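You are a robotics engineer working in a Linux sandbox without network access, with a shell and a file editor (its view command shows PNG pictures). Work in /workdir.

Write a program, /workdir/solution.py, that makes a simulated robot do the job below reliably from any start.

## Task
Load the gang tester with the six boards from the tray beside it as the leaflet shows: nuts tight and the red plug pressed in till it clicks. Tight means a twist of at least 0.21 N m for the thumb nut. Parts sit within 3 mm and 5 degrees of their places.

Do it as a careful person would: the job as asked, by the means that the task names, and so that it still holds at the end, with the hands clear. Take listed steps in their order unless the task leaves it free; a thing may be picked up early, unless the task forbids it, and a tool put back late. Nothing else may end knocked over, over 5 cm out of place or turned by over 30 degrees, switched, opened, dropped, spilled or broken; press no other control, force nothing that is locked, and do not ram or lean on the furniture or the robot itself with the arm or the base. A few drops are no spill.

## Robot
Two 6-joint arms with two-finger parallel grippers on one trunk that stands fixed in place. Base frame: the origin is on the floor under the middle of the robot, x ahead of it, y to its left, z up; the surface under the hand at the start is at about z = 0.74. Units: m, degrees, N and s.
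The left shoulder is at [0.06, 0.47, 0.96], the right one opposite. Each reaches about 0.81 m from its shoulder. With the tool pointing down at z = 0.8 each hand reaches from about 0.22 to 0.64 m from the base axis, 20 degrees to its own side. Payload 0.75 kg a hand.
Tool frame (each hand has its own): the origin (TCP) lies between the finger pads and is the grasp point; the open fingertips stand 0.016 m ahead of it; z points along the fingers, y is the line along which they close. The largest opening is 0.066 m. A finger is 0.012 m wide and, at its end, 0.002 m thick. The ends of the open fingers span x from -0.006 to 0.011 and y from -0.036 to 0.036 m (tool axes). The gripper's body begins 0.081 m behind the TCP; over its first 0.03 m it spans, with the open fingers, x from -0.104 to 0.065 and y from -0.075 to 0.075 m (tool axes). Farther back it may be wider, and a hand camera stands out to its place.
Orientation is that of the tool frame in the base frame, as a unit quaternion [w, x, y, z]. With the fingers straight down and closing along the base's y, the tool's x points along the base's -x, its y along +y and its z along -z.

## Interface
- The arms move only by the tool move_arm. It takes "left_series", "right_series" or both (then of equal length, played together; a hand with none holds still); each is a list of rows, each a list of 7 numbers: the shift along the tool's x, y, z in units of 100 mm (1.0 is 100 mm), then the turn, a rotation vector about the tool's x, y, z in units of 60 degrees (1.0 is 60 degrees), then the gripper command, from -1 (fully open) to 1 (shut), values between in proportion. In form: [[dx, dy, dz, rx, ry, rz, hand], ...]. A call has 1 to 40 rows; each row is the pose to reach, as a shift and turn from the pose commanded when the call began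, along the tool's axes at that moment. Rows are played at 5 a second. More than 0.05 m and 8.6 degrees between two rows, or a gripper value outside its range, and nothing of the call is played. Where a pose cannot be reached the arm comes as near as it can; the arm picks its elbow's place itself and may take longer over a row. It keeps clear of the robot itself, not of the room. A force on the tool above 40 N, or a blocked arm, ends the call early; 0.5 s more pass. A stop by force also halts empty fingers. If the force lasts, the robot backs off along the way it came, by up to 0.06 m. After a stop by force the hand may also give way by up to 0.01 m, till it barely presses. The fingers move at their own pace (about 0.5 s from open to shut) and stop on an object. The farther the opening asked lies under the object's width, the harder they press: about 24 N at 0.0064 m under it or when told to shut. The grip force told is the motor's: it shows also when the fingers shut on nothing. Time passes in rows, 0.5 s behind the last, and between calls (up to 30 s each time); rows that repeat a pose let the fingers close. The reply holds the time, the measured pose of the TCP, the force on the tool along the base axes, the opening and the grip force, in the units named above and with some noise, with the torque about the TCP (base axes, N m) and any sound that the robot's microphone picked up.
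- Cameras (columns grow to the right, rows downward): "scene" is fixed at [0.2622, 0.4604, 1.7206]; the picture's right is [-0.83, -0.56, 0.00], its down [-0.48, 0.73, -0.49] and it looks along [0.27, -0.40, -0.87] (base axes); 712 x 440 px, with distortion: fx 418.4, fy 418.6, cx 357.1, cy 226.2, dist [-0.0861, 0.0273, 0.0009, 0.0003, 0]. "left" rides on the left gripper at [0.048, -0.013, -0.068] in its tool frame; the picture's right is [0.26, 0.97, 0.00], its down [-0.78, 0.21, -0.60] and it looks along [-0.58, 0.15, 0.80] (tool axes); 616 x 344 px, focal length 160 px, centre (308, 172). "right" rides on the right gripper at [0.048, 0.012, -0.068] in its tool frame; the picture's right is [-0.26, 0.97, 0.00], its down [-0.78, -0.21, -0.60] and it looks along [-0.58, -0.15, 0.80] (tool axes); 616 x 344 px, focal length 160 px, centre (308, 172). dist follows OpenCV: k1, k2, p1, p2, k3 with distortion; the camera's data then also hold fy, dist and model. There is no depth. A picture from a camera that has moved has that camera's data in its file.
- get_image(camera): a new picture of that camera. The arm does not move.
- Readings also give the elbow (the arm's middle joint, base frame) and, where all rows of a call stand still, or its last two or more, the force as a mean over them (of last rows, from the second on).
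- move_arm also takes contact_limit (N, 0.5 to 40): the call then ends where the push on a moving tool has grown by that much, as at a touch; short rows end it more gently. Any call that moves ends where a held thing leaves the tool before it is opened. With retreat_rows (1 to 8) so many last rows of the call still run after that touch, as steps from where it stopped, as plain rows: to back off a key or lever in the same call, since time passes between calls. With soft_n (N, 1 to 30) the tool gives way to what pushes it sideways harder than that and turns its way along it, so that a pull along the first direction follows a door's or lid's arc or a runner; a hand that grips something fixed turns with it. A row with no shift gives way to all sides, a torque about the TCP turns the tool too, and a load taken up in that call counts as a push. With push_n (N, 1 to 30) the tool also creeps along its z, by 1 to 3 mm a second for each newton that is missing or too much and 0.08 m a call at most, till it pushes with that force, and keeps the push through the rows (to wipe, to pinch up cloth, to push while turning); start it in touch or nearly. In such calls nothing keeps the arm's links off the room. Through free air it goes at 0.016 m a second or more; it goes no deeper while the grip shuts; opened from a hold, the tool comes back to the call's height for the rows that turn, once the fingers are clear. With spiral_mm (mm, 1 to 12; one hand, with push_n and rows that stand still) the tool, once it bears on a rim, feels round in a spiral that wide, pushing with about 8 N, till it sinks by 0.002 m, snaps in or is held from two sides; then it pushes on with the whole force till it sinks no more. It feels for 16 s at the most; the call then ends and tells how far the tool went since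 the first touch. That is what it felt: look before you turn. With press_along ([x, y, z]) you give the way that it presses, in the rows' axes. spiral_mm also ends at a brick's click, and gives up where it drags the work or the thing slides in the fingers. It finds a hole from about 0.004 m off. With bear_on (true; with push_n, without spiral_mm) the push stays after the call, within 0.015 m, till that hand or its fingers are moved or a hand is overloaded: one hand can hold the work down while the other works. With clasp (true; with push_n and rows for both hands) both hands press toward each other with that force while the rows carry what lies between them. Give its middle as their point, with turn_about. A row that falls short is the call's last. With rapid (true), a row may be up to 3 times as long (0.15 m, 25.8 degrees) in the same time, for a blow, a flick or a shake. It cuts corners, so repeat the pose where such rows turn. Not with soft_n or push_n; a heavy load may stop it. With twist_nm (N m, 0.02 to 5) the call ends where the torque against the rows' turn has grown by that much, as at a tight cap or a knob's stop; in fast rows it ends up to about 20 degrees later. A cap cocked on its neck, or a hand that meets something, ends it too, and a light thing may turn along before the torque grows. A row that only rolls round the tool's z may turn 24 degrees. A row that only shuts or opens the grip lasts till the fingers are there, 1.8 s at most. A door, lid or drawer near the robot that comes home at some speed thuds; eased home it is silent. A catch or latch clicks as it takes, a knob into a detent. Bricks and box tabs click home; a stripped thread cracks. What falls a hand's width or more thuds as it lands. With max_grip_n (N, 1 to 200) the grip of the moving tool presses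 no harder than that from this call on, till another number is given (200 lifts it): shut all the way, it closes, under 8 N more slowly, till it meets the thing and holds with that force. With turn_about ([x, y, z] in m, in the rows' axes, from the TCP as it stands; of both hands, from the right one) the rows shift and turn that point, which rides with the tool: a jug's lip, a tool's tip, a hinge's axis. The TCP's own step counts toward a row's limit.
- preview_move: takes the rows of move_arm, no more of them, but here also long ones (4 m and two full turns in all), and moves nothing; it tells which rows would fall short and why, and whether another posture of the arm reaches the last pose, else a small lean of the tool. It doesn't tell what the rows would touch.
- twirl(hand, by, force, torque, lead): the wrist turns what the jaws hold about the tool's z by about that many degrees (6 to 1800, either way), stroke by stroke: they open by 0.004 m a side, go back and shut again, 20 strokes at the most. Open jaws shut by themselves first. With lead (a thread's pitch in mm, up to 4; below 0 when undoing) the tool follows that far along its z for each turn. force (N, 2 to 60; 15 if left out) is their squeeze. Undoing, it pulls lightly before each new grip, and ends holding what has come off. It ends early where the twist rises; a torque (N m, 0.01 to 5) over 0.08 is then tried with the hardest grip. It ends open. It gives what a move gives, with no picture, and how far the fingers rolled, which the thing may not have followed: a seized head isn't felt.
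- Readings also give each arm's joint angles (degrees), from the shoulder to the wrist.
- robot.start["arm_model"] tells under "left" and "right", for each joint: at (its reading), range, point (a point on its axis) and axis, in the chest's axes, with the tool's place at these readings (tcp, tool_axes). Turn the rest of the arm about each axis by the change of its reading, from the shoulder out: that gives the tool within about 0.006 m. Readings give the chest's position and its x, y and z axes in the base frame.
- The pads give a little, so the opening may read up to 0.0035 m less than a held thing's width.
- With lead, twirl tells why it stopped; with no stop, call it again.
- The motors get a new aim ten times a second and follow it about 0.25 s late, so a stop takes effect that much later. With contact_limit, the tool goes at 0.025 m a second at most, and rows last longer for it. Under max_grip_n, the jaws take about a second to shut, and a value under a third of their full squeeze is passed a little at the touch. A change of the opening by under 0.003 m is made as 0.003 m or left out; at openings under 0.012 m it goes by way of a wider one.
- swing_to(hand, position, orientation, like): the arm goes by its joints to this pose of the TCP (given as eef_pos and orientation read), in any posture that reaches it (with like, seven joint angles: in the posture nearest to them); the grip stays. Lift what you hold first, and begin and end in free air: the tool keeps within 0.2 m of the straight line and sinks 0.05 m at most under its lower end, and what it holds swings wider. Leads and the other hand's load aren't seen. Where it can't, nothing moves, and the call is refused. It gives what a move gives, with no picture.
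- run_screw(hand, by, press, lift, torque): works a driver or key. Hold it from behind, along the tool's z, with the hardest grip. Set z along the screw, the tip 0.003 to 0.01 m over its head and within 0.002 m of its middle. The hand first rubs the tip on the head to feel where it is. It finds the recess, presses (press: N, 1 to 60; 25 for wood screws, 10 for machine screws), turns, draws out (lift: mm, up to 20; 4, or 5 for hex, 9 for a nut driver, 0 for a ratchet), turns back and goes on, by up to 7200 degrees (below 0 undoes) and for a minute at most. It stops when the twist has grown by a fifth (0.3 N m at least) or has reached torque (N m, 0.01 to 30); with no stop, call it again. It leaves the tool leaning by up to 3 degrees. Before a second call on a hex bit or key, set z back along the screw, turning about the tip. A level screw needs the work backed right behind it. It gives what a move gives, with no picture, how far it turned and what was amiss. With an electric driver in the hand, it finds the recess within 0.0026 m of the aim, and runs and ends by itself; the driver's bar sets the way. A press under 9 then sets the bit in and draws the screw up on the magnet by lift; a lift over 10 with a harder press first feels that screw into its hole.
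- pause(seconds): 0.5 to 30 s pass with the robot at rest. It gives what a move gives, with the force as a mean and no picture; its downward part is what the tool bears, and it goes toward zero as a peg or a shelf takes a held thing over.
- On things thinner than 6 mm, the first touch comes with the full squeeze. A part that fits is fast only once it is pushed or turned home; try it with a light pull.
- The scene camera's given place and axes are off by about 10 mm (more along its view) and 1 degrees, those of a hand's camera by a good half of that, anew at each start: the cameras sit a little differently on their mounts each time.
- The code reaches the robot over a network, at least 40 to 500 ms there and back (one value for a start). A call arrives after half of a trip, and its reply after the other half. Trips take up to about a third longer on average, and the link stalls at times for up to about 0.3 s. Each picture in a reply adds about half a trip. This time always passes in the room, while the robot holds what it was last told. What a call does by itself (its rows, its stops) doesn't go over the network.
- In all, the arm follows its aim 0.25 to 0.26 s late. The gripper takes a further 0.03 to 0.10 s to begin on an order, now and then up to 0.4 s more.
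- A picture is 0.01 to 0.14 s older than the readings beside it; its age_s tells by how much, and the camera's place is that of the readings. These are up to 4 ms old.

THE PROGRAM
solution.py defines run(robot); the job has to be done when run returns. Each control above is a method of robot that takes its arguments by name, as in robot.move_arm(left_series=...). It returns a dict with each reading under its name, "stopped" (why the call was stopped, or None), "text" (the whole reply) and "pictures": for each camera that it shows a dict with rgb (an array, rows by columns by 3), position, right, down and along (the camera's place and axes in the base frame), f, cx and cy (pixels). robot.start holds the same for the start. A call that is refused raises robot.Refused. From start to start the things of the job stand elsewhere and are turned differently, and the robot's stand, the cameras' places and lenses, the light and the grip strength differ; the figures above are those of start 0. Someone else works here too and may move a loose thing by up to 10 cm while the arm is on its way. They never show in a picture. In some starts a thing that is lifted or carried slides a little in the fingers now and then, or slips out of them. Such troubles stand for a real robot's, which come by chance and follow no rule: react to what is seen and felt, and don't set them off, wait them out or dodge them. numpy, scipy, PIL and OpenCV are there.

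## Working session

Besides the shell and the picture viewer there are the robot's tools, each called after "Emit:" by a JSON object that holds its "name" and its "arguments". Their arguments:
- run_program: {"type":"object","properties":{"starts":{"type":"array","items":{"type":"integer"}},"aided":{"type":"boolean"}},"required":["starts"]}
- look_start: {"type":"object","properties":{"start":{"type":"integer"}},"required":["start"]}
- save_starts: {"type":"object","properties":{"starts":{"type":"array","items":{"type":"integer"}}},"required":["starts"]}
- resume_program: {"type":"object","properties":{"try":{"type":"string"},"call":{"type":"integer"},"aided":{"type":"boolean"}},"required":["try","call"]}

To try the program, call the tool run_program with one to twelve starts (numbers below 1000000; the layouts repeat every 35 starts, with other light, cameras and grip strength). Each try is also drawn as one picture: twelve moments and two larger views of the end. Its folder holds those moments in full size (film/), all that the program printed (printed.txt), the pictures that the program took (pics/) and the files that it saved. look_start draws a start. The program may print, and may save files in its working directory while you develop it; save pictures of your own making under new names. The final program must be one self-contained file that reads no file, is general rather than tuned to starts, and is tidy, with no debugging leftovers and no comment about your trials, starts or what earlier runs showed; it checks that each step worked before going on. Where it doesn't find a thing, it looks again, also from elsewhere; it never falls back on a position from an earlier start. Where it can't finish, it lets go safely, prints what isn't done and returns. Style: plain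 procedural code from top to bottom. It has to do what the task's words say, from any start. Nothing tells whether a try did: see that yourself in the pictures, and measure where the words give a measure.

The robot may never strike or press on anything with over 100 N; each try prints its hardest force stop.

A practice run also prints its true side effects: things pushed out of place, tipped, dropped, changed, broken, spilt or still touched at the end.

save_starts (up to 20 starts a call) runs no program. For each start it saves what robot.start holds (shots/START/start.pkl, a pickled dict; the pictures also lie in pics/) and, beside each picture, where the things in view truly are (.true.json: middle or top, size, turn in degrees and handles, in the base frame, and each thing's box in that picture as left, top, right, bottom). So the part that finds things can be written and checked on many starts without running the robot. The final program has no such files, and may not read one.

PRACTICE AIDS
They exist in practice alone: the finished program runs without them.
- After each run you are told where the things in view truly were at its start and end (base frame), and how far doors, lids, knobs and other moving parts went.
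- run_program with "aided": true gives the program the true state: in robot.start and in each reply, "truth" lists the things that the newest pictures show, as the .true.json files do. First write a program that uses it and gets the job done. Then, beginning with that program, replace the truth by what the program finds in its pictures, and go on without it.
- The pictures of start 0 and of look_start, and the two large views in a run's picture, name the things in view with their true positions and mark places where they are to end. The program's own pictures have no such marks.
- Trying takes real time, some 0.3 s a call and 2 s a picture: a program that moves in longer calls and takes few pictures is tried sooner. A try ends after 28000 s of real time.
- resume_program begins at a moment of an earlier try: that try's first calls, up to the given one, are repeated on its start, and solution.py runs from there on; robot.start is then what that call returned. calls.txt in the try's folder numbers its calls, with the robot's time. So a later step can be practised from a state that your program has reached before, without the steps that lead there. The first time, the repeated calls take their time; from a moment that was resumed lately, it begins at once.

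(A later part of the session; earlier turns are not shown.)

```bash
cd /workdir; cat src/p3*.py src/p4*.py
```

```text
# ---------------------------------------------------------------- fitting bodies to pictures

def pixel(view, p):
    return view.f * p[..., :2] / np.maximum(p[..., 2:], 1e-3) + view.centre


def rays(view, uv):
    return unit(np.c_[(np.asarray(uv, float) - view.centre) / view.f, np.ones(len(uv))])


def inside(view, uv, margin=2):
    h, w = view.rgb.shape[:2]
    return (uv[..., 0] > margin) & (uv[..., 0] < w - 1 - margin) & (uv[..., 1] > margin) & (uv[..., 1] < h - 1 - margin)


def sample(image, uv):
    flat = uv.reshape(-1, 2).astype(np.float32)
    grid = np.pad(flat, ((0, -len(flat) % 256 + 256), (0, 0))).reshape(-1, 256, 2)
    out = cv2.remap(image, grid, None, cv2.INTER_LINEAR, borderMode=cv2.BORDER_REPLICATE)
    return out.reshape(grid.shape[0] * 256, -1)[:len(flat)].reshape(*uv.shape[:-1], *image.shape[2:])


def cast(view, scene, uv):
    """What each pixel's ray meets first: distance, body, solid and shaded colour."""
    sight = rays(view, uv)
    middle = unit(sight.sum(0))
    spread = np.arccos(np.clip((sight @ middle).min(initial=1), -1, 1))
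    depth, owner, solid = np.full(len(uv), 9.0), np.full(len(uv), -1), np.full(len(uv), -1)
    colour = np.zeros((len(uv), 3))
    for k, (body, T) in enumerate(scene):
        local = inv(T) @ view.pose
        eye = local[:3, 3]
        c = (body.centre - eye) @ local[:3, :3]
        far = np.linalg.norm(c, axis=1)
        near = np.flatnonzero((far < body.radius) | (np.arccos(np.clip(c @ middle / far, -1, 1))
                                                     < spread + np.arcsin(np.minimum(body.radius / far, 1))))
        r, s = np.nonzero(far[near] ** 2 - np.maximum(sight @ c[near].T, 0) ** 2 < body.radius[near] ** 2)
        if not len(r):
            continue
        s, planes = near[s], body.planes
        rate = np.einsum('nfk,nk->nf', planes[s, :, :3], sight[r] @ local[:3, :3].T) + 1e-12
        t = -(planes[..., :3] @ eye + planes[..., 3])[s] / rate
        entering = np.where(rate < 0, t, -9)
        face, first = entering.argmax(1), entering.max(1)
        hit = np.flatnonzero((first > 0) & (first < np.where(rate > 0, t, 9).min(1)) & (first < depth[r]))
        hit = hit[np.argsort(-first[hit])]
        r, s = r[hit], s[hit]
        depth[r], owner[r], solid[r] = first[hit], k, s
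        colour[r] = body.colour[s] * (0.72 + 0.28 * planes[s, face[hit], :3] @ T[2, :3])[:, None]
    return depth, owner, solid, colour


def outline(view, body, T, others, backdrop=None, most=1000):
    """The visible edge samples of a body, each with the step in colour that is expected across it."""
    to_camera = inv(view.pose) @ T
    sight = inv(to_camera)[:3, 3] - body.point
    front1, front2 = (body.n1 * sight).sum(1) > 0, (body.n2 * sight).sum(1) > 0
    sharp = (body.n1 * body.n2).sum(1) < 0.8
    p = apply(to_camera, body.point)
    uv = pixel(view, p)
    keep = np.flatnonzero(((front1 != front2) | (front1 & sharp)) & (p[:, 2] > 0.015) & inside(view, uv))
    keep = keep[np.linspace(0, len(keep) - 1, min(len(keep), 2 * most)).astype(int)]
    p, uv = p[keep], uv[keep]
    normal = unit(pixel(view, p + 1e-4 * body.tangent[keep] @ to_camera[:3, :3].T) - uv) @ [[0, 1], [-1, 0]]
    found = cast(view, [(body, T)] + others, np.vstack([uv + k * normal for k in (-0.6, 0.6, -1.6, 1.6)]))
    depth, owner, solid, colour = (np.stack(np.split(a, 4)) for a in found)
    distance = np.linalg.norm(p, axis=1)
    own = (owner == 0) & (solid == body.solid[keep])
    intricate = np.array([False] + [other is not TABLE and other is not BODY['tray'] for other, _ in others] + [False])
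    hidden = (depth < distance + np.where(intricate[owner], 0.007, -0.008)) & ~own
    if backdrop is not None:
        colour[owner < 0], owner[owner < 0] = backdrop, 0
    step = colour[3] - colour[2]
    good = ((own & (depth > distance - 0.006))[:2].any(0) & ~hidden.any(0) & (owner >= 0).all(0)
            & (np.linalg.norm(step, axis=1) > 30) & ((step * (colour[1] - colour[0])).sum(1) > 0.3 * (step * step).sum(1)))
    return Record(point=body.point[keep[good]], uv=uv[good], normal=normal[good], step=step[good])


def measure(view, edges, span):
    """Where each edge sample truly lies along its normal, and how clearly it shows."""
    k = np.arange(-span - 2, span + 3)
    line = edges.uv[:, None] + k[:, None] * edges.normal[:, None]
    side = (edges.normal @ [[0, 1], [-1, 0]])[:, None]
    profile = np.einsum('nkc,nc->nk', sum(sample(view.rgb, line + a * side) for a in (-1, 0, 1)) / 3, unit(edges.step))
    g = (profile[:, 2:] - profile[:, :-2]) / np.linalg.norm(edges.step, axis=1)[:, None]
    peak = (g[:, 1:-1] >= g[:, 2:]) & (g[:, 1:-1] > g[:, :-2])
    merit = np.clip(g[:, 1:-1], 0, 0.7) * peak * np.exp(-0.5 * (k[2:-2] / (span + 0.5)) ** 2)
    i, n = merit.argmax(1) + 1, np.arange(len(g))
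    a, b, c = g[n, i - 1], g[n, i], g[n, i + 1]
    shift = k[i + 1] + np.clip((c - a) / np.maximum(4 * b - 2 * a - 2 * c, 1e-6), -0.5, 0.5)
    return edges.uv + shift[:, None] * edges.normal, np.clip((merit.max(1) - 0.1) / 0.3, 0, 1)


def fit(view, body, T, others, sigma, spans=(5, 3, 2), prior=None, backdrop=None):
    """Slide a body, held to a prior pose by sigma, till its edges lie on those of the picture.

    Gives the pose, the share of its edge samples that were found, their count, and the information in them.
    """
    prior, stiff = T if prior is None else prior, 1 / np.square(sigma)
    for span in spans:
        edges = outline(view, body, T, others, backdrop)
        if len(edges.uv) < 12:
            return Record(pose=T, share=0.0, count=0, info=np.zeros((6, 6)))
        target, clear = measure(view, edges, span)
        for scale in span * np.array([1, 0.6, 0.4, 0.3]):
            to_camera = inv(view.pose) @ T
            p = apply(to_camera, edges.point)
            miss = ((pixel(view, p) - target) * edges.normal).sum(1)
            pull = np.c_[edges.normal, -(edges.normal * p[:, :2]).sum(1) / p[:, 2]] * view.f / p[:, 2:] @ to_camera[:3, :3]
            J = np.c_[pull, np.radians(np.cross(edges.point, pull))]
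            weight = clear / (1 + (miss / scale) ** 2) ** 2
            info = J.T @ (J * weight[:, None])
            T = T @ nudge(-np.linalg.solve(info + np.diag(stiff), J.T @ (weight * miss) + stiff * between(prior, T)))
    return Record(pose=T, share=np.mean((clear > 0.2) & (np.abs(miss) < 1)), count=len(miss), info=info)


def search(view, body, T, others, poses, blur=1.5, backdrop=None):
    """How well the body's edges, as they show at T, agree with the picture at each of many poses near it."""
    edges = outline(view, body, T, others, backdrop, most=300)
    if len(edges.uv) < 12:
        return np.zeros(len(poses))
    if blur not in view.slopes:
        soft = cv2.GaussianBlur(view.rgb, (0, 0), blur)
        view.slopes[blur] = [cv2.Sobel(soft, -1, dx, 1 - dx, scale=blur * 0.3) for dx in (1, 0)]
    want = edges.step / (edges.step ** 2).sum(1)[:, None]
    merits = []
    for some in np.array_split(np.asarray(poses), len(poses) // 300 + 1):
        uv = pixel(view, apply(inv(view.pose) @ some, edges.point))
        g = sum((sample(slope, uv) * want).sum(2) * n for slope, n in zip(view.slopes[blur], edges.normal.T))
        merits.append((np.clip(g, -0.2, 0.6) * inside(view, uv)).mean(1))
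    return np.concatenate(merits)


# ---------------------------------------------------------------- where a hand truly is

# An arm's errors: joint offsets, sag, gains, the base against the tester, the fingers against the wrist.
ERROR = np.r_[[2.5] * 6, 0, 0.5, 0.5, 0.5, 0.5, 0, [0.015] * 6, 0.03, 0.03, 0.008, 0.7, 0.7, 3, [0.0015] * 3, [0.5] * 3]
DRIFT = np.r_[[0.1, 0.12, 0.15, 0.2, 0.2, 0.2], np.zeros(24)]
OPEN = build([solid for s in (-1, 1) for solid in moved(finger_solids(s)[:2], frame([0, 0.033 * s, 0]))], 0.001)
TABLE_TOP = 0.74
FIXED = [(TESTER, np.eye(4)), (TABLE, np.eye(4))]


def slack(arm, q, error):
    upper, fore, _, twist, tilt = levers(arm.side, q)
    return error[:6] + error[6:12] * [0, upper + fore, fore, twist, tilt, 0] + error[12:18] * (q - [35, 40, 60, 0, 60, 0])


def locate(arm, q=None, error=None):
    """The true pose of the fingers at these readings of the joints."""
    q, error = arm.q if q is None else q, arm.error if error is None else error
    return nudge(error[18:24]) @ arm.base @ forward(arm.side, q + slack(arm, q, error)) @ nudge(error[24:])


def joints(arm, T):
    """The readings at which the fingers truly have this pose."""
    q = inverse(arm.side, inv(nudge(arm.error[18:24]) @ arm.base) @ T @ inv(nudge(arm.error[24:])))
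    return q - slack(arm, q - arm.error[:6], arm.error)


def snap(arm):
    """A picture from the hand's camera, its colours evened out by those of the table."""
    picture = arm.robot.get_image(camera=arm.name)['pictures'][arm.name]
    rgb = picture['rgb'].astype(np.float32)
    r, g, b = rgb.transpose(2, 0, 1)
    table = (g > 1.2 * r) & (b > 1.2 * r) & (np.abs(b - 1.03 * g) < 0.2 * g) & (g > 60)
    if table.sum() > 5000:
        arm.balance = (TEAL / np.median(rgb[table], 0)).astype(np.float32)
    axes = Rotation.from_matrix(np.transpose([picture['right'], picture['down'], picture['along']])).as_matrix()
    return Record(rgb=rgb * arm.balance, f=picture['f'], centre=np.array([picture['cx'], picture['cy']]) - 0.5, slopes={},
                  q=arm.q, gap=arm.gap, pose=inv(forward(arm.side, arm.q)) @ frame(picture['position'], axes))


def find_fingers(view):
    """Fit the open fingers to a picture whose pose is the camera's given place on the hand."""
    T, backdrop = np.eye(4), (150, 170, 170)
    for step, blur in ((0.004, 3), (0.0015, 1.5)):
        poses = [frame(step * np.array(d)) @ T for d in product(range(-4, 5), repeat=3)]
        T = poses[search(view, OPEN, T, [], poses, blur, backdrop).argmax()]
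    found = fit(view, OPEN, T, [], [0.01] * 3 + [0.15] * 3, (4, 3, 2, 2), np.eye(4), backdrop)
    return found.share, inv(found.pose) @ view.pose


def find_tester(arm, views):
    """Search the table for the tester, and refer the arm to it."""
    steps = np.arange(-0.048, 0.05, 0.008)
    shifts = np.array([frame([x, y, 0], rz(a)) for x, y, a in product(steps, steps, range(-20, 21, 5))])
    for view in views:
        T = forward(arm.side, view.q)
        view.pose, hand, tries = T @ arm.eye, fingers(T, view.gap), []
        for x, y in product(np.arange(0.4, 0.75, 0.1), np.arange(-0.3, 0.35, 0.1)):
            S = frame([x, y, TABLE_TOP])
            merit = search(view, TESTER, S, hand + [(TABLE, S)], S @ shifts, 2.5)
            tries.append((merit.max(), S @ shifts[merit.argmax()]))
        for _, S in sorted(tries, key=lambda t: -t[0])[:4]:
            found = fit(view, TESTER, S, hand + [(TABLE, S)], [0.02] * 3 + [4] * 3, (6, 5, 4, 3, 2, 2))
            if found.share > 0.6 and found.count > 350:
                arm.base = inv(frame([*found.pose[:2, 3], TABLE_TOP], rz(heading(found.pose))))
                return True
    return False


def learn(arm, view, things=()):
    """Place the picture by the tester in it, and correct the arm's errors by that. Tells whether the tester showed."""
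    T = locate(arm, view.q)
    view.pose = T @ arm.eye
    others = [(TABLE, np.eye(4))] + fingers(T, view.gap) + list(things)
    H = np.transpose([between(np.eye(4), T @ inv(locate(arm, view.q, arm.error + d))) for d in 1e-4 * np.eye(len(ERROR))]) / 1e-4
    arm.doubt += np.diag((DRIFT * min(1, 0.2 + np.abs(view.q - arm.seen_at).max() / 30)) ** 2)
    arm.seen_at = view.q
    spread = H @ arm.doubt @ H.T
    starts = [np.eye(4)]
    if np.trace(spread[3:, 3:]) > 1:
        poses = np.array([nudge(x) for x in np.random.default_rng(0).multivariate_normal(np.zeros(6), spread, 4000)])
        starts = poses[np.argsort(-search(view, TESTER, np.eye(4), others, poses, 2.5))[:5]]
    found = max((fit(view, TESTER, S, others, [0.02] * 3 + [4] * 3, (5, 3, 2, 2)) for S in starts), key=lambda f: f.share)
    if found.share < (0.5 if found.count > 350 else 0.68) or found.count < 180:
        return False
    noise = np.linalg.inv(found.info * 150 / found.count + np.diag([1e2] * 3 + [1e-3] * 3))
    gain = arm.doubt @ H.T @ np.linalg.inv(spread + noise)
    arm.error = arm.error + gain @ between(np.eye(4), found.pose)
    arm.doubt = arm.doubt - gain @ H @ arm.doubt
    view.pose = locate(arm, view.q) @ arm.eye
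    return True
```

```bash
cd /workdir; cat src/p5.py src/p5f.py 2>/dev/null || ls src
```

```text
# ---------------------------------------------------------------- finding things

# For each kind: the turn after which it looks the same, its patch's size, the edge samples that must show.
LOOKS = dict(board=(360, 0.02, 200), head=(360, 0.014, 180), bar=(180, 0.016, 180), nut=(10, 0.009, 70), plug=(180, 0.009, 60))
LYING = [(0.01, 0.01, 0.002), (0.4, 0.4, 10)]
UPRIGHT = np.cos(np.radians(4))
IN_TRAY, ON_TABLE = 0.036, dict(board=0.0035, head=0, bar=0, nut=0, plug=0)


def fixture(kind, pose):
    return Record(kind=kind, state='fixed', merit=1, view=None, pose=pose)


def placed(things, without=None):
    return [(BODY[t.kind], t.pose) for t in things if t is not without and t.state != 'held']


def apart(A, B):
    return np.linalg.norm(A[:2, 3] - B[:2, 3])


def level(T):
    return frame(T[:3, 3], rz(heading(T)))


def resting(T):
    return level(T) if T[2, 2] > UPRIGHT else T


def lowest(kind, T):
    return apply(T, BODY[kind].corners)[:, 2].min()


def leeway(T):
    """How far a thing that stays on its level may be off this pose, along its own axes."""
    return np.sqrt(np.square(LYING) @ np.square(T[:3, :3])).ravel()


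def coloured(kind, rgb):
    r, g, b = np.moveaxis(rgb, -1, 0)
    return dict(board=(g > 1.1 * b) & (g > 1.04 * r) & (g > 110) & (r > 0.75 * g), head=(r > 1.08 * g) & (g > 0.55 * r) & (g > 1.1 * b),
                bar=(b > 1.3 * g) & (b > 2 * r), nut=(g < 105) & (r > 0.75 * g) & (r < 1.03 * g) & (b > 0.88 * g) & (b < 1.2 * g), plug=(r > 1.7 * g) & (r > 1.6 * b))[kind]


def patches(view, kind, floor, scene):
    """Points on a level where the picture has a patch of a thing's colour and size that the scene doesn't explain."""
    step, top = LOOKS[kind][1] / 4, 0.8 * BODY[kind].corners[:, 2].max()
    grid = np.stack(np.meshgrid(np.arange(-0.35, 0.26, step), np.arange(-0.62, 0.58, step), [floor + top]), -1)[:, :, 0]
    p = apply(inv(view.pose), grid)
    uv = pixel(view, p)
    match = coloured(kind, sample(view.rgb, uv)) & inside(view, uv) & (p[..., 2] > 0.02)
    if match.any():
        match[match] = cast(view, scene, uv[match])[0] > np.linalg.norm(p[match], axis=1) + 0.001
    match = match.astype(np.float32)
    merit = cv2.GaussianBlur(match, (0, 0), 4) - cv2.GaussianBlur(match, (0, 0), 9)
    peak = (merit >= cv2.dilate(merit, np.ones((9, 9)))) & (merit > 0.09)
    return (grid[peak] - [0, 0, top])[np.argsort(-merit[peak])[:10]]


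def slid_to_fit(view, kind, T, scene, along, across):
    """The merit and the pose of the best of some shifts and small turns of a thing on its level."""
    step = LOOKS[kind][1] / 5
    moves = [frame([x * step, y * step, 0], rz(a)) for x, y, a in product(range(-along, along + 1), range(-across, across + 1), (-5, 0, 5))]
    poses = level(T) @ moves @ inv(level(T)) @ T
    merit = search(view, BODY[kind], T, scene, poses, 1.3)
    return merit.max(), poses[merit.argmax()]


def recognise(view, kind, T, scene):
    """The best fit of a thing near a pose, however it is turned about the upright."""
    (turn, _, least), ranges = LOOKS[kind], dict(bar=(11, 4), plug=(8, 8)).get(kind, (4, 4))
    tries = [slid_to_fit(view, kind, frame(T[:3, 3], rz(yaw)), scene, *ranges) for yaw in range(0, turn, 15)]
    tries = [fit(view, BODY[kind], S, scene, leeway(S), (3, 2, 2)) for _, S in sorted(tries, key=lambda t: -t[0])[:4]]
    return max(tries, key=lambda f: f.share * min(f.count, least))


def convincing(kind, found):
    return found.share > 0.68 and found.count >= LOOKS[kind][2]


def refit(view, thing, scene):
    """The best fit of a thing near its known pose; a head is tried both ways round."""
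    starts = [thing.pose] + [thing.pose @ frame(R=rz(180))] * (thing.kind == 'head')
    starts += [slid_to_fit(view, thing.kind, T, scene, 4, 4)[1] for T in starts]
    return max((fit(view, BODY[thing.kind], T, scene, leeway(T)) for T in starts), key=lambda f: f.share * min(f.count, LOOKS[thing.kind][2]))


def loose(things, kind):
    return [t for t in things if t.kind == kind and t.state == 'loose']


def update(things, view, kind):
    """Bring the loose things of a kind up to date from a picture: refit the known, add the new, drop the gone."""
    known, (_, size, least) = loose(things, kind), LOOKS[kind]
    rest = FIXED + view.hand + placed(t for t in things if t.kind != kind or t.state != 'loose')
    fits = [refit(view, thing, rest + placed(known, thing)) for thing in known]
    for thing, found in zip(known, fits):
        if found.count >= least and found.share < 0.5:
            thing.merit = 0
    sure = [f.pose for f in fits if f.share > 0.8]
    explained = rest + [(BODY[kind], T) for T in sure]
    for p in [p for floor in [ON_TABLE[kind]] + [IN_TRAY] * (kind == 'board') for p in patches(view, kind, floor, explained)]:
        if not any(apart(T, frame(p)) < size for T in sure):
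            fits.append(recognise(view, kind, frame(p), rest + placed(t for t in known if apart(t.pose, frame(p)) > 2 * size)))
            sure += [fits[-1].pose] * int(fits[-1].share > 0.85)
    for found in sorted((f for f in fits if convincing(kind, f)), key=lambda f: -f.share * min(f.count, 2 * least)):
        sight = unit(found.pose[:3, 3] - view.pose[:3, 3])
        near = [t for t in known if apart(t.pose, found.pose) < 2 * size
                or np.linalg.norm(np.cross(t.pose[:3, 3] - view.pose[:3, 3], sight)) < size]
        if not near:
            near.append(Record(kind=kind, state='loose', merit=0, view=None, fallen=True))
            known += near
            things += near
        merit = found.share ** 3 * found.count / np.linalg.norm(found.pose[:3, 3] - view.pose[:3, 3])
        if near[0].view is not view and merit > 0.4 * near[0].merit:
            near[0].pose, near[0].merit, near[0].view = found.pose, merit, view
    things[:] = [t for t in things if t.merit > 0]
    if kind == 'board':
        update_tray(things, view)


def update_tray(things, view):
    """Put the tray where its pockets hold the boards that lie at its height, and its rim fits the picture."""
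    boards = [t for t in loose(things, 'board') if abs(t.pose[2, 3] - IN_TRAY) < 0.008]
    fresh = sorted((t for t in boards if t.view is view), key=lambda t: -t.merit)[:2]
    if fresh:
        before = [t.pose for t in things if t.kind == 'tray']
        poses = [raised(level(t.pose), -IN_TRAY) @ inv(pocket) for t, pocket in product(fresh, POCKETS)] + before
        merit = [sum(apart(P @ pocket, t.pose) < 0.01 for pocket, t in product(POCKETS, boards))
                 + search(view, BODY['tray'], P, FIXED + view.hand, [P], 2.5)[0] + 0.2 * any(apart(P, B) < 0.01 for B in before)
                 for P in poses]
        things[:] = [t for t in things if t.kind != 'tray']
        things.append(fixture('tray', poses[np.argmax(merit)]))


def find_leaflet(view):
    """The pose of the leaflet that stands behind the tester."""
    body, scene, T = BODY['leaflet'], FIXED + view.hand, frame([0.18, 0, 0])
    poses = [frame([x, y, 0], rz(a)) for x, y, a in product(np.arange(0.12, 0.3, 0.005), np.arange(-0.2, 0.2, 0.008), range(-14, 15, 2))]
    return fit(view, body, poses[search(view, body, T, scene, poses, 2.5).argmax()], scene, [0.01, 0.01, 0.0002, 0.1, 0.1, 3])


def astray(thing, things):
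    """Whether a thing is not stored as it should be: upright, a board in a pocket of the tray, the others on the table."""
    pockets = [t.pose @ pocket for t in things if t.kind == 'tray' for pocket in POCKETS]
    stored = any(apart(P, thing.pose) < 0.008 for P in pockets) if thing.kind == 'board' else thing.pose[2, 3] < 0.012
    return thing.pose[2, 2] < UPRIGHT or not stored


# ---------------------------------------------------------------- finding things that have fallen

FACES = {kind: [np.eye(3)] + others for kind, others in dict(
    board=[rx(180)], head=[rx(180), rx(90), rx(-90), ry(90), ry(-90)], bar=[rx(90)],
    nut=[rx(180), rx(90)], plug=[rx(180), rx(90), ry(90)]).items()}


def tints(kind):
    return [kind] + ['nut'] * (kind == 'board')


def surface(kind):
    """Points spread evenly over a thing, about its middle, with their outward normals, their areas and which of its tints they have."""
    body, step, parts = BODY[kind], LOOKS[kind][1] / 4.5, []
    grid = np.stack(np.meshgrid(*(np.arange(a - step / 2 + 1e-4, b + step, step) for a, b in zip(*body.bounds))), -1).reshape(-1, 3)
    for planes, colour in zip(body.planes, body.colour):
        for plane in np.unique(planes, axis=0):
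            height = grid @ plane[:3] + plane[3]
            p = (grid - np.outer(height, plane[:3]))[np.abs(height) < step / 2]
            outside = (np.einsum('sfk,nk->nsf', body.planes[..., :3], p + 1e-5 * plane[:3]) + body.planes[..., 3]).max(2).min(1) > 0
            p = p[outside & ((p @ planes[:, :3].T + planes[:, 3]).max(1, initial=-1) < 1e-6)]
            parts.append(np.c_[p, np.tile([*plane[:3], kind == 'board' and colour[1] < 100], (len(p), 1))])
    parts = np.vstack(parts).astype(np.float32)
    return Record(point=parts[:, :3] - np.mean(body.bounds, 0).astype(np.float32), normal=parts[:, 3:6], tint=parts[:, 6] > 0, area=step ** 2)


SURFACE = {kind: surface(kind) for kind in LOOKS}


def middle(kind):
    return frame(np.mean(BODY[kind].bounds, 0))


def compare(view, kind, scene):
    """Map a picture at half size, for each tint of a thing: 1 where it shows and the scene doesn't account for it,
    0 where the scene does, -1 where it doesn't show."""
    rgb = cv2.pyrDown(view.rgb)
    uv = 2 * np.indices(rgb.shape[1::-1]).T.reshape(-1, 2)
    depth, owner, _, colour = (a.reshape(*rgb.shape[:2], *a.shape[1:]) for a in cast(view, scene, uv))
    light = rgb.mean(2) / (colour.mean(2) + 1)
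    unknown = np.array([body is BODY['leaflet'] or body is BODY['stand'] for body, _ in scene] + [True])[owner]
    maps = [np.where(coloured(tint, rgb), ~(unknown | coloured(tint, colour * light[..., None]) & (light > 0.5)), -1) for tint in tints(kind)]
    view.odd, view.depth = np.dstack([maps[0], maps[-1]]).astype(np.float32), depth.astype(np.float32)


def odd_blobs(view, kind):
    """Where patches lie that may be a thing, the likeliest first."""
    odd, size = cv2.morphologyEx((view.odd.max(2) > 0).astype(np.uint8), cv2.MORPH_OPEN, np.ones((3, 3))), LOOKS[kind][1]
    count, label = cv2.connectedComponents(odd * (view.depth < 0.4))
    blobs = []
    for k in range(1, count):
        far = np.median(view.depth[label == k]) - 0.01
        p = apply(view.pose, far * rays(view, [2 * np.argwhere(label == k).mean(0)[::-1]])[0])
        blobs.append((np.sum(label == k) * (2 * far / view.f / size) ** 2, p))
    return [p for area, p in sorted(blobs, key=lambda b: abs(np.log(b[0] / 7))) if area > 1.2]


def cover(views, kind, poses):
    """For poses of a thing's middle: the area over which the pictures agree with it, less that over which they don't,
    and the whole area that would show."""
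    skin, agreed, shown = SURFACE[kind], 0, 0
    for view in views:
        to_camera = (inv(view.pose) @ poses).astype(np.float32)
        p = apply(to_camera, skin.point)
        uv, far = pixel(view, p) / 2, np.sqrt(np.einsum('pnk,pnk->pn', p, p))
        facing = np.maximum(-np.einsum('pnk,pnk->pn', skin.normal @ to_camera[:, :3, :3].swapaxes(1, 2), p), 0)
        weight = facing / far ** 3 * (far < sample(view.depth, uv) + 0.004) * inside(view, 2 * uv) * skin.area
        odd = sample(view.odd, uv)
        agreed, shown = agreed + (weight * np.where(skin.tint, odd[..., 1], odd[..., 0])).sum(1), shown + weight.sum(1)
    return agreed, shown


def jostle(views, kind, poses, stages):
    """Improve poses of a thing's middle by ever smaller random steps, keeping fewer of them each time."""
    for keep, shift, turn in stages:
        poses = poses[np.argsort(-cover(views, kind, poses)[0])[:keep]]
        for k, T in enumerate(poses):
            steps, near = np.random.normal(size=(60, 6)) * np.random.uniform(0.3, 1, (60, 1)), np.tile(np.eye(4), (61, 1, 1))
            near[1:, :3, :3], near[1:, :3, 3] = Rotation.from_rotvec(turn * steps[:, 3:], degrees=True).as_matrix(), shift * steps[:, :3]
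            poses[k] = T @ near[cover(views, kind, T @ near)[0].argmax()]
    return poses


def any_pose(views, kind, p):
    """The likeliest poses of a thing near a point, some for each side that it may lie on."""
    grid = p + np.stack(np.meshgrid(*[np.arange(-0.045, 0.046, 0.003)] * 3), -1).reshape(-1, 3)
    glow = 1
    for view in views:
        blur = LOOKS[kind][1] * view.f / 2 / np.linalg.norm(p - view.pose[:3, 3])
        soft = cv2.GaussianBlur(np.maximum(view.odd.max(2), 0), (0, 0), blur)
        glow = glow * (0.1 + sample(soft, pixel(view, apply(inv(view.pose), grid)) / 2))
    centre, poses = grid[np.argmax(glow * np.exp(-((grid - p) ** 2).sum(1) / 0.06 ** 2))], []
    for face in FACES[kind]:
        leans = np.random.normal(0, 18, (600, 2)) * np.random.uniform(0, 1.5, (600, 1))
        tries = np.array([frame(centre, rx(a) @ ry(b) @ rz(0.6 * k) @ face) for k, (a, b) in enumerate(leans)])
        poses += list(jostle(views, kind, tries, [(12, 0.007, 10), (12, 0.005, 8), (6, 0.003, 6), (4, 0.002, 4), (3, 0.001, 2), (3, 0.001, 2)]))
    return [T @ inv(middle(kind)) for T in poses]
```

```bash
cd /workdir; cat src/p6.py src/p7.py
```

```text
# ---------------------------------------------------------------- moving an arm

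LOWEST, HIGHEST = np.array([-100, -60, 20, -120, 12, -171]), np.array([100, 71, 165, 120, 122, 171])

STIFFNESS = np.array([4.6, 4.6, 13.6, 1.5, 2.7, 1.5])


class Trouble(Exception):
    """A step that didn't work."""


def lag(side, q, sense, push=0):
    """How far the joints trail their command: by gravity, by friction against the way they last moved, by a push down."""
    upper, fore, hand, twist, tilt = levers(side, q)
    sag = [0, 0.891 * upper + 0.963 * fore + 0.118 * hand - 0.3, 0.159 + 0.254 * fore + 0.046 * hand, 0.374 * twist, 0.206 * tilt, 0]
    outer = FOREARM * fore + HAND * hand
    give = np.array([0, UPPER * upper + outer, outer, HAND * twist, HAND * tilt, 0]) / STIFFNESS
    return sag - push * give - sense * [0.05, 0.288 + 0.41 * upper + 0.27 * fore, 0.33, 0.13, 0.155, 0.146]


def note(arm, reply):
    turn = Rotation.from_quat(np.roll(reply[arm.name + '_orientation'], -1))
    arm.q = inverse(arm.side, frame(reply[arm.name + '_eef_pos'], turn.as_matrix()))
    arm.gap, arm.force = reply[arm.name + '_finger_gap'], np.array(reply[arm.name + '_ft_force'])
    arm.heard += str(reply.get('heard') or '')


def anchor(arm):
    """Command the arm to just where it is, so that it presses on nothing and its command is known."""
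    arm.goal, arm.sense = arm.q, np.zeros(6)
    q = arm.q - lag(arm.side, arm.q, arm.sense)
    arm.aim = forward(arm.side, q)
    turn = np.roll(Rotation.from_matrix(arm.aim[:3, :3]).as_quat(), 1)
    with suppress(arm.robot.Refused):
        note(arm, arm.robot.swing_to(hand=arm.name, position=arm.aim[:3, 3].tolist(), orientation=turn.tolist(),
                                     like=np.insert(q, 2, 0).tolist()))


def send(arm, aims, **options):
    """Have the arm take these poses. A stop or a refusal is a trouble."""
    for start in range(0, len(aims), 40):
        some = aims[start:start + 40]
        rows = [[*(between(arm.aim, aim) / [0.1, 0.1, 0.1, 60, 60, 60]).tolist(), arm.grip] for aim in some]
        try:
            reply = arm.robot.move_arm(**{arm.name + '_series': rows}, **options)
        except arm.robot.Refused as refusal:
            anchor(arm)
            raise Trouble(refusal)
        note(arm, reply)
        arm.aim = some[-1]
        if reply['stopped'] or 'out of reach' in reply['text']:
            anchor(arm)
        if reply['stopped']:
            raise Trouble(reply['stopped'])


def play(arm, path, step=0.035, touching=False, push=0, **options):
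    """Lead the joints along a path with their lag made up for, in rows of about the given length.

    Where the hand is touching, its command stays as it is, and it may push down with so many newtons.
    """
    aims, aim = [arm.aim], arm.aim
    for q, load in zip(path, np.broadcast_to(push, len(path))):
        arm.sense = np.where(np.abs(q - arm.goal) > [0.03, 0.06, 0.1, 0.15, 0.15, 0.15], np.sign(q - arm.goal), arm.sense)
        for p in np.linspace(arm.goal, q, int(np.abs(q - arm.goal).max() / max(0.2, 12 * step)) + 2):
            before, aim = aim, forward(arm.side, p - lag(arm.side, p, arm.sense, load))
            d = between(aims[-1], aim)
            if before is not aims[-1] and (np.linalg.norm(d[:3]) > step or np.linalg.norm(d[3:]) > min(8, 300 * step)):
                aims.append(before)
        arm.goal = q
    send(arm, aims[1:] + [aim, aim], **options)
    if not touching:
        arm.goal = arm.q


def within_reach(arm, T, elbow=LOWEST[2] + 2):
    """The joints for a pose; where that would stretch the elbow too far, the hand leans outward."""
    for _ in range(50):
        q = joints(arm, T)
        if q[2] > elbow:
            break
        outward = T[:3, 3] - apply(arm.base, shoulder(arm.side))
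        T = frame(T[:3, 3], Rotation.from_rotvec(0.006 * unit(np.cross(T[:3, 2], outward))).as_matrix() @ T[:3, :3])
    return q


def straight(arm, A, B, elbow=LOWEST[2] + 2):
    d = between(A, B)
    count = int(max(np.linalg.norm(d[:3]) / 0.015, np.linalg.norm(d[3:]) / 8)) + 1
    return [within_reach(arm, A @ nudge(d * (k + 1) / count), elbow) for k in range(count)]


def upward(arm, q, height):
    """The way straight up from a posture, without stretching the arm much farther."""
    A = locate(arm, q)
    return [q] + straight(arm, A, raised(A, height), np.clip(q[2] - 1, LOWEST[2] + 2, 40))


def slide(arm, T, step=0.012, touching=False):
    play(arm, straight(arm, locate(arm, arm.goal), T), step, touching)


def ease(arm):
    """Take any push off the hand."""
    arm.goal, arm.sense = arm.q, np.zeros(6)
    play(arm, [arm.q])


def set_fingers(arm, gap):
    """Open to a gap, or shut with 0, while the arm holds still."""
    arm.grip = float(np.clip(1 - gap / 0.033, -1, 1))
    send(arm, [arm.aim] * 2)


def hand_bodies(arm, T):
    return [(PALM, T)] + fingers(T, arm.gap) + ([(BODY[arm.load.kind], T @ arm.held)] if arm.load else [])


def obstacles(things, without=None):
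    return FIXED + placed(things, without)


def travel(arm, things, q):
    """Go to a posture: up, across and down, no higher than it takes to clear everything."""
    anchor(arm)
    start, end, scene = locate(arm)[2, 3], locate(arm, q)[2, 3], obstacles(things)
    best = Record(room=-1)
    for height in np.arange(max(start, end), 0.32, 0.02).tolist() or [end]:
        rise, fall = upward(arm, arm.q, height - start), upward(arm, q, height - end)[::-1]
        room = 0.02
        for p in np.linspace(rise[-1], fall[0], int(np.abs((rise[-1] - fall[0]) * [1, 1, 1, 0.3, 0.3, 0.2]).max() / 1.2) + 3):
            room = clearance(hand_bodies(arm, locate(arm, p)), scene, room) if room > best.room else room
        if room > best.room:
            best = Record(room=room, path=rise + fall)
        if room > 0.0199:
            break
    if best.room < 0.003:
        raise Trouble('no free way for the arm')
    play(arm, best.path)


# ---------------------------------------------------------------- choosing a grip

# For each kind: the ways to grip it (place along it, turn, width), their height, how low the fingertips go,
# how far above its seat it first meets something, and how high it may seem to stand when it is in.
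GRASP = dict(board=Record(ways=[(0, 0, 0.056), (-0.004, 0, 0.056), (-0.009, 0, 0.056)], z=0.0008, low=-0.003, entry=0.004, play=0.0019),
             head=Record(ways=[(-0.008, 0, 0.0438), (-0.014, 0, 0.0438), (0, 0, 0.0438), (0, 90, 0.05)], z=0.012, low=0.003, entry=0.010, play=0.0019),
             bar=Record(ways=[(0, 0, 0.024), (0.025, 0, 0.024), (-0.025, 0, 0.024)], z=0.007, low=0.002, entry=0.025, play=0.0022),
             nut=Record(ways=[(0, 0, 0.0276)], z=0.0095, low=0.002, entry=0.0075, play=0.0037),
             plug=Record(ways=[(0, 0, 0.0212), (0, 90, 0.0304)], z=0.024, low=0.014, entry=0.005, play=0.0022))
TIP, SPARE, HOVER, TOUCH = np.array([[-0.004, 0, 0.016], [0.010, 0, 0.016]]), 0.012, 0.009, 0.002


def grip_pose(kind, x, yaw, pitch, roll):
    """The hand's pose in a thing's frame, its fingers passing through the grip's place down to the lowest level allowed."""
    spec = GRASP[kind]
    T = tool_pose([x, 0, spec.z], yaw, pitch, roll) @ frame([-0.003, 0, 0])
    return T @ frame([0, 0, (spec.low - apply(T, TIP)[:, 2].min()) / T[2, 2]])


def opening(width):
    return min(width + SPARE, 0.066)


def alike(kind, T):
    """The poses in which a thing looks as it does at T."""
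    return [T @ frame(R=rz(a)) for a in range(0, 360, max(LOOKS[kind][0], 20))]


def stance(arm, T, height):
    """A cost for working at a pose and above it, by the joints' nearness to their limits; infinite if out of reach."""
    q = np.array([joints(arm, raised(T, h)) for h in (0, height)])
    if (q < LOWEST).any() or (q > HIGHEST).any() or q[:, 2].min() < 29:
        return np.inf
    return max(0, 44 - q[:, 2].min()) ** 2 / 30 + max(0, q[:, 1].max() - 66) + max(0, np.abs(q[:, 5]).max() - 160) / 10


def crowding(width, T, scene):
    """A cost for how near the open hand comes to other things on its way down to a pose."""
    room = 0.008
    for h in (0, 0.015, 0.035):
        S = raised(T, h)
        room = clearance(fingers(S, opening(width)), scene, room) if room > 0 else room
        room = clearance([(PALM, S)], scene, room + 0.004) - 0.004 if room > 0 else room
    return np.inf if room < 0.0005 else (0.008 - room) * 250


def best_source(arm, things, G, width, sources):
    """The cost, the thing and its pose, for the source that is easiest to take with a given grip."""
    best = (np.inf, None, None)
    for cost, thing, S in sorted(((stance(arm, S @ G, 0.02), t, S) for t, S in sources), key=lambda start: start[0]):
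        if cost < best[0] - 0.4:
            cost += crowding(width, raised(S @ G, TOUCH), obstacles(things, thing))
            best = min(best, (cost, thing, S), key=lambda start: start[0])
    return best


def choose_grip(arms, things, kind, sources, targets):
    """The best way for one arm to take one of the sources, each a thing and its pose, to one of the targets."""
    ends, best = [], Record(cost=np.inf)
    for arm, (rank, (x, yaw, width)), pitch, roll in product(arms, enumerate(GRASP[kind].ways), range(-57, 58, 3), (0, 180)):
        G = grip_pose(kind, x, yaw, pitch, roll)
        sight = np.degrees(np.arccos(unit(apply(G, arm.eye[:3, 3]) - [x, 0, 0])[2]))
        cost, way = abs(pitch) / 20 + max(0, sight - 25) / 15 + rank / 3, Record(arm=arm, G=G, width=width, start=(0,))
        ends += [(cost + stance(arm, D @ G, GRASP[kind].entry + HOVER), way, D) for D in targets]
    for cost, way, D in sorted(ends, key=lambda end: end[0]):
        if cost + way.start[0] < best.cost - 0.4:
            cost += crowding(way.width, raised(D @ way.G, TOUCH / 4), obstacles(things))
        if cost + way.start[0] < best.cost - 0.4:
            way.start = way.start if way.start[1:] else best_source(way.arm, things, way.G, way.width, sources)
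            if cost + way.start[0] < best.cost:
                best = Record(cost=cost + way.start[0], thing=way.start[1], source=way.start[2], target=D, **vars(way))
    return best


def free_spots(things, kind):
    """Poses on the table in front of the tester, where both arms can take a thing with any grip."""
    spots = [frame([x, y, ON_TABLE[kind]], rz(yaw)) for x, y in product((-0.21, -0.25), (0.03, 0.11, -0.05)) for yaw in range(0, 360, 30)]
    return [T for T in spots if clearance([(BODY[kind], T)], [(TESTER, np.eye(4))] + placed(things), 0.021) > 0.02]


def route(arms, things, kind, choice, targets):
    """The next carry for one of some things: straight to the seat, or else to a spot from which a better grip can be had."""
    sources = [(thing, T) for thing in choice for T in alike(kind, resting(thing.pose))]
    things = [t for t in things if len(choice) > 1 or t is not choice[0]]
    direct = choose_grip(arms, things, kind, sources, targets)
    if direct.cost < 4.5:
        return direct
    onward = choose_grip(arms, things, kind, [(None, T) for T in free_spots(things, kind)], targets)
    if direct.cost <= onward.cost + 1:
        return direct
    relay = choose_grip(arms, things, kind, sources, alike(kind, onward.source))
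    return relay if relay.cost < np.inf else direct


def cheapest(moves, extra):
    """The move of least cost, once an extra cost that is slow to work out has been added."""
    best = Record(cost=np.inf)
    for move in sorted(moves, key=lambda m: m.cost):
        if move.cost < best.cost - 0.4:
            move.cost += extra(move)
            best = move if move.cost < best.cost else best
    return best


def righting_grip(arms, things, thing):
    """The grip on an overturned thing that comes most nearly from its upper side."""
    spec, floor, grips = GRASP[thing.kind], lowest(thing.kind, thing.pose) + 0.001, []
    for arm, S, (x, yaw, width), pitch, roll in product(arms, alike(thing.kind, thing.pose), spec.ways, range(-180, 180, 3), (0, 180)):
        T = S @ tool_pose([x, 0, spec.z], yaw, pitch, roll) @ frame([-0.003, 0, 0])
        if T[2, 2] < -0.65 and abs(T[2, 1]) < 0.5:
            T = T @ frame([0, 0, (max(floor, T[2, 3] - spec.z + spec.low) - apply(T, TIP)[:, 2].min()) / T[2, 2]])
            grips.append(Record(cost=abs(pitch) / 6 + stance(arm, T, 0.02) - 2 * T[2, 0], arm=arm, G=inv(S) @ T, width=width,
                                thing=thing, source=S, target=None))
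    return cheapest(grips, lambda g: crowding(g.width, raised(g.source @ g.G, TOUCH / 2), obstacles(things, thing)))


def laying(arm, things):
    """The most nearly upright pose that the hand can give its load on a free spot of the table."""
    kind, G = arm.load.kind, inv(arm.held)
    axis, spots = unit(np.cross([0, 0, 1], G[:3, 2])), free_spots(things, kind)
    for tilt in range(0, 120, 4):
        poses = [T @ nudge(np.r_[0, 0, 0, tilt * axis]) for T in spots]
        poses = [raised(T, -lowest(kind, T)) for T in poses]
        best = cheapest([Record(cost=stance(arm, T @ G, 0.05), pose=T) for T in poses],
                        lambda m: crowding(arm.gap, raised(m.pose @ G, -TOUCH if tilt else TOUCH), obstacles(things)))
        if best.cost < 6:
            return best.pose
    raise Trouble(f'no free spot for a {kind}')


def way_out(things, thing):
    """The shift that gets a thing farthest from the others without taking it through any of them."""
    scene, best = [(TESTER, np.eye(4))] + placed(things, thing), (-1, np.zeros(3))
    for direction in circle(0, 0, 1, 24):
        least = 0.002
        for length in np.arange(0, 0.13, 0.01):
            T = frame([*length * np.array(direction), TOUCH]) @ thing.pose
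            room = clearance([(BODY[thing.kind], T)], scene, 0.05)
            least = least if length else min(least, room - 0.001)
            if room < least or not (-0.27 < T[0, 3] < 0.13 and abs(T[1, 3]) < 0.48):
                break
            merit = room - 0.1 * length - 0.05 * T[0, 3] + 0.02 * abs(T[:2, 2] @ direction)
            best = (merit, T[:3, 3] - thing.pose[:3, 3]) if length > 0.015 and merit > best[0] else best
    return best[1] * [1, 1, 0]


def dragging(arms, things, thing):
    """How to set the shut fingertips on the middle of a thing and draw it into the open."""
    body, shift, moves = BODY[thing.kind], way_out(things, thing), []
    above = Record(pose=tool_pose(apply(thing.pose, np.mean(body.bounds, 0)) + [0, 0, 0.1]), f=1, centre=0)
    top = apply(above.pose, [0, 0, cast(above, [(body, thing.pose)], [(0, 0)])[0][0]])
    for arm, yaw, pitch, roll in product(arms, range(0, 360, 30), (0, 15, 30), (0, 180)):
        T = tool_pose(top, yaw, pitch, roll) @ frame([-0.0045, 0, -0.016])
        moves.append(Record(cost=pitch / 20 + stance(arm, T, 0.03) + stance(arm, frame(shift) @ T, 0.03), arm=arm,
                            G=inv(thing.pose) @ T, width=-SPARE, thing=thing, source=thing.pose, shift=shift))
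    return cheapest(moves * int(shift.any()), lambda m: sum(
        crowding(m.width, frame(part * shift) @ m.source @ m.G, obstacles(things, thing)) for part in (0, 0.5, 1)))


def plan(arms, things, kind, targets):
    """The next move toward filling a seat, if there is one. Things that lie astray come first, as they may be in the way."""
    stock = loose(things, kind)
    strays, stored = ([t for t in stock if astray(t, things) == wanted] for wanted in (True, False))
    for choice in [[t] for t in strays] + [stored] * (len(stored) > 1) + [[t] for t in stored]:
        thing = choice[0]
        move = route(arms, things, kind, choice, targets) if thing.pose[2, 2] > 0.7 else Record(cost=np.inf)
        if move.cost == np.inf and len(choice) == 1 and thing.pose[2, 2] < UPRIGHT:
            move = righting_grip(arms, things, thing)
        if move.cost == np.inf and len(choice) == 1:
            move = dragging(arms, things, thing)
        if move.cost < np.inf:
            return move
    return None


def seats():
    """Where everything belongs, in the order of the leaflet; what is hard to reach comes first in each step."""
    columns = (0, COLUMN, -COLUMN)
    nests = [frame([0, y, 0], rz(a)) for y, a in product(columns, (0, 180))]
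    return ([('board', nest @ frame([0.066, 0, 0.0555])) for nest in nests]
            + [('head', nest @ frame([0.033, 0, 0.0577])) for nest in nests]
            + [('bar', frame([0, y, 0.0764])) for y in columns] + [('nut', frame([0, y, 0.0955])) for y in columns]
            + [('plug', frame([-0.0598, -0.1488, 0.046]))])
```

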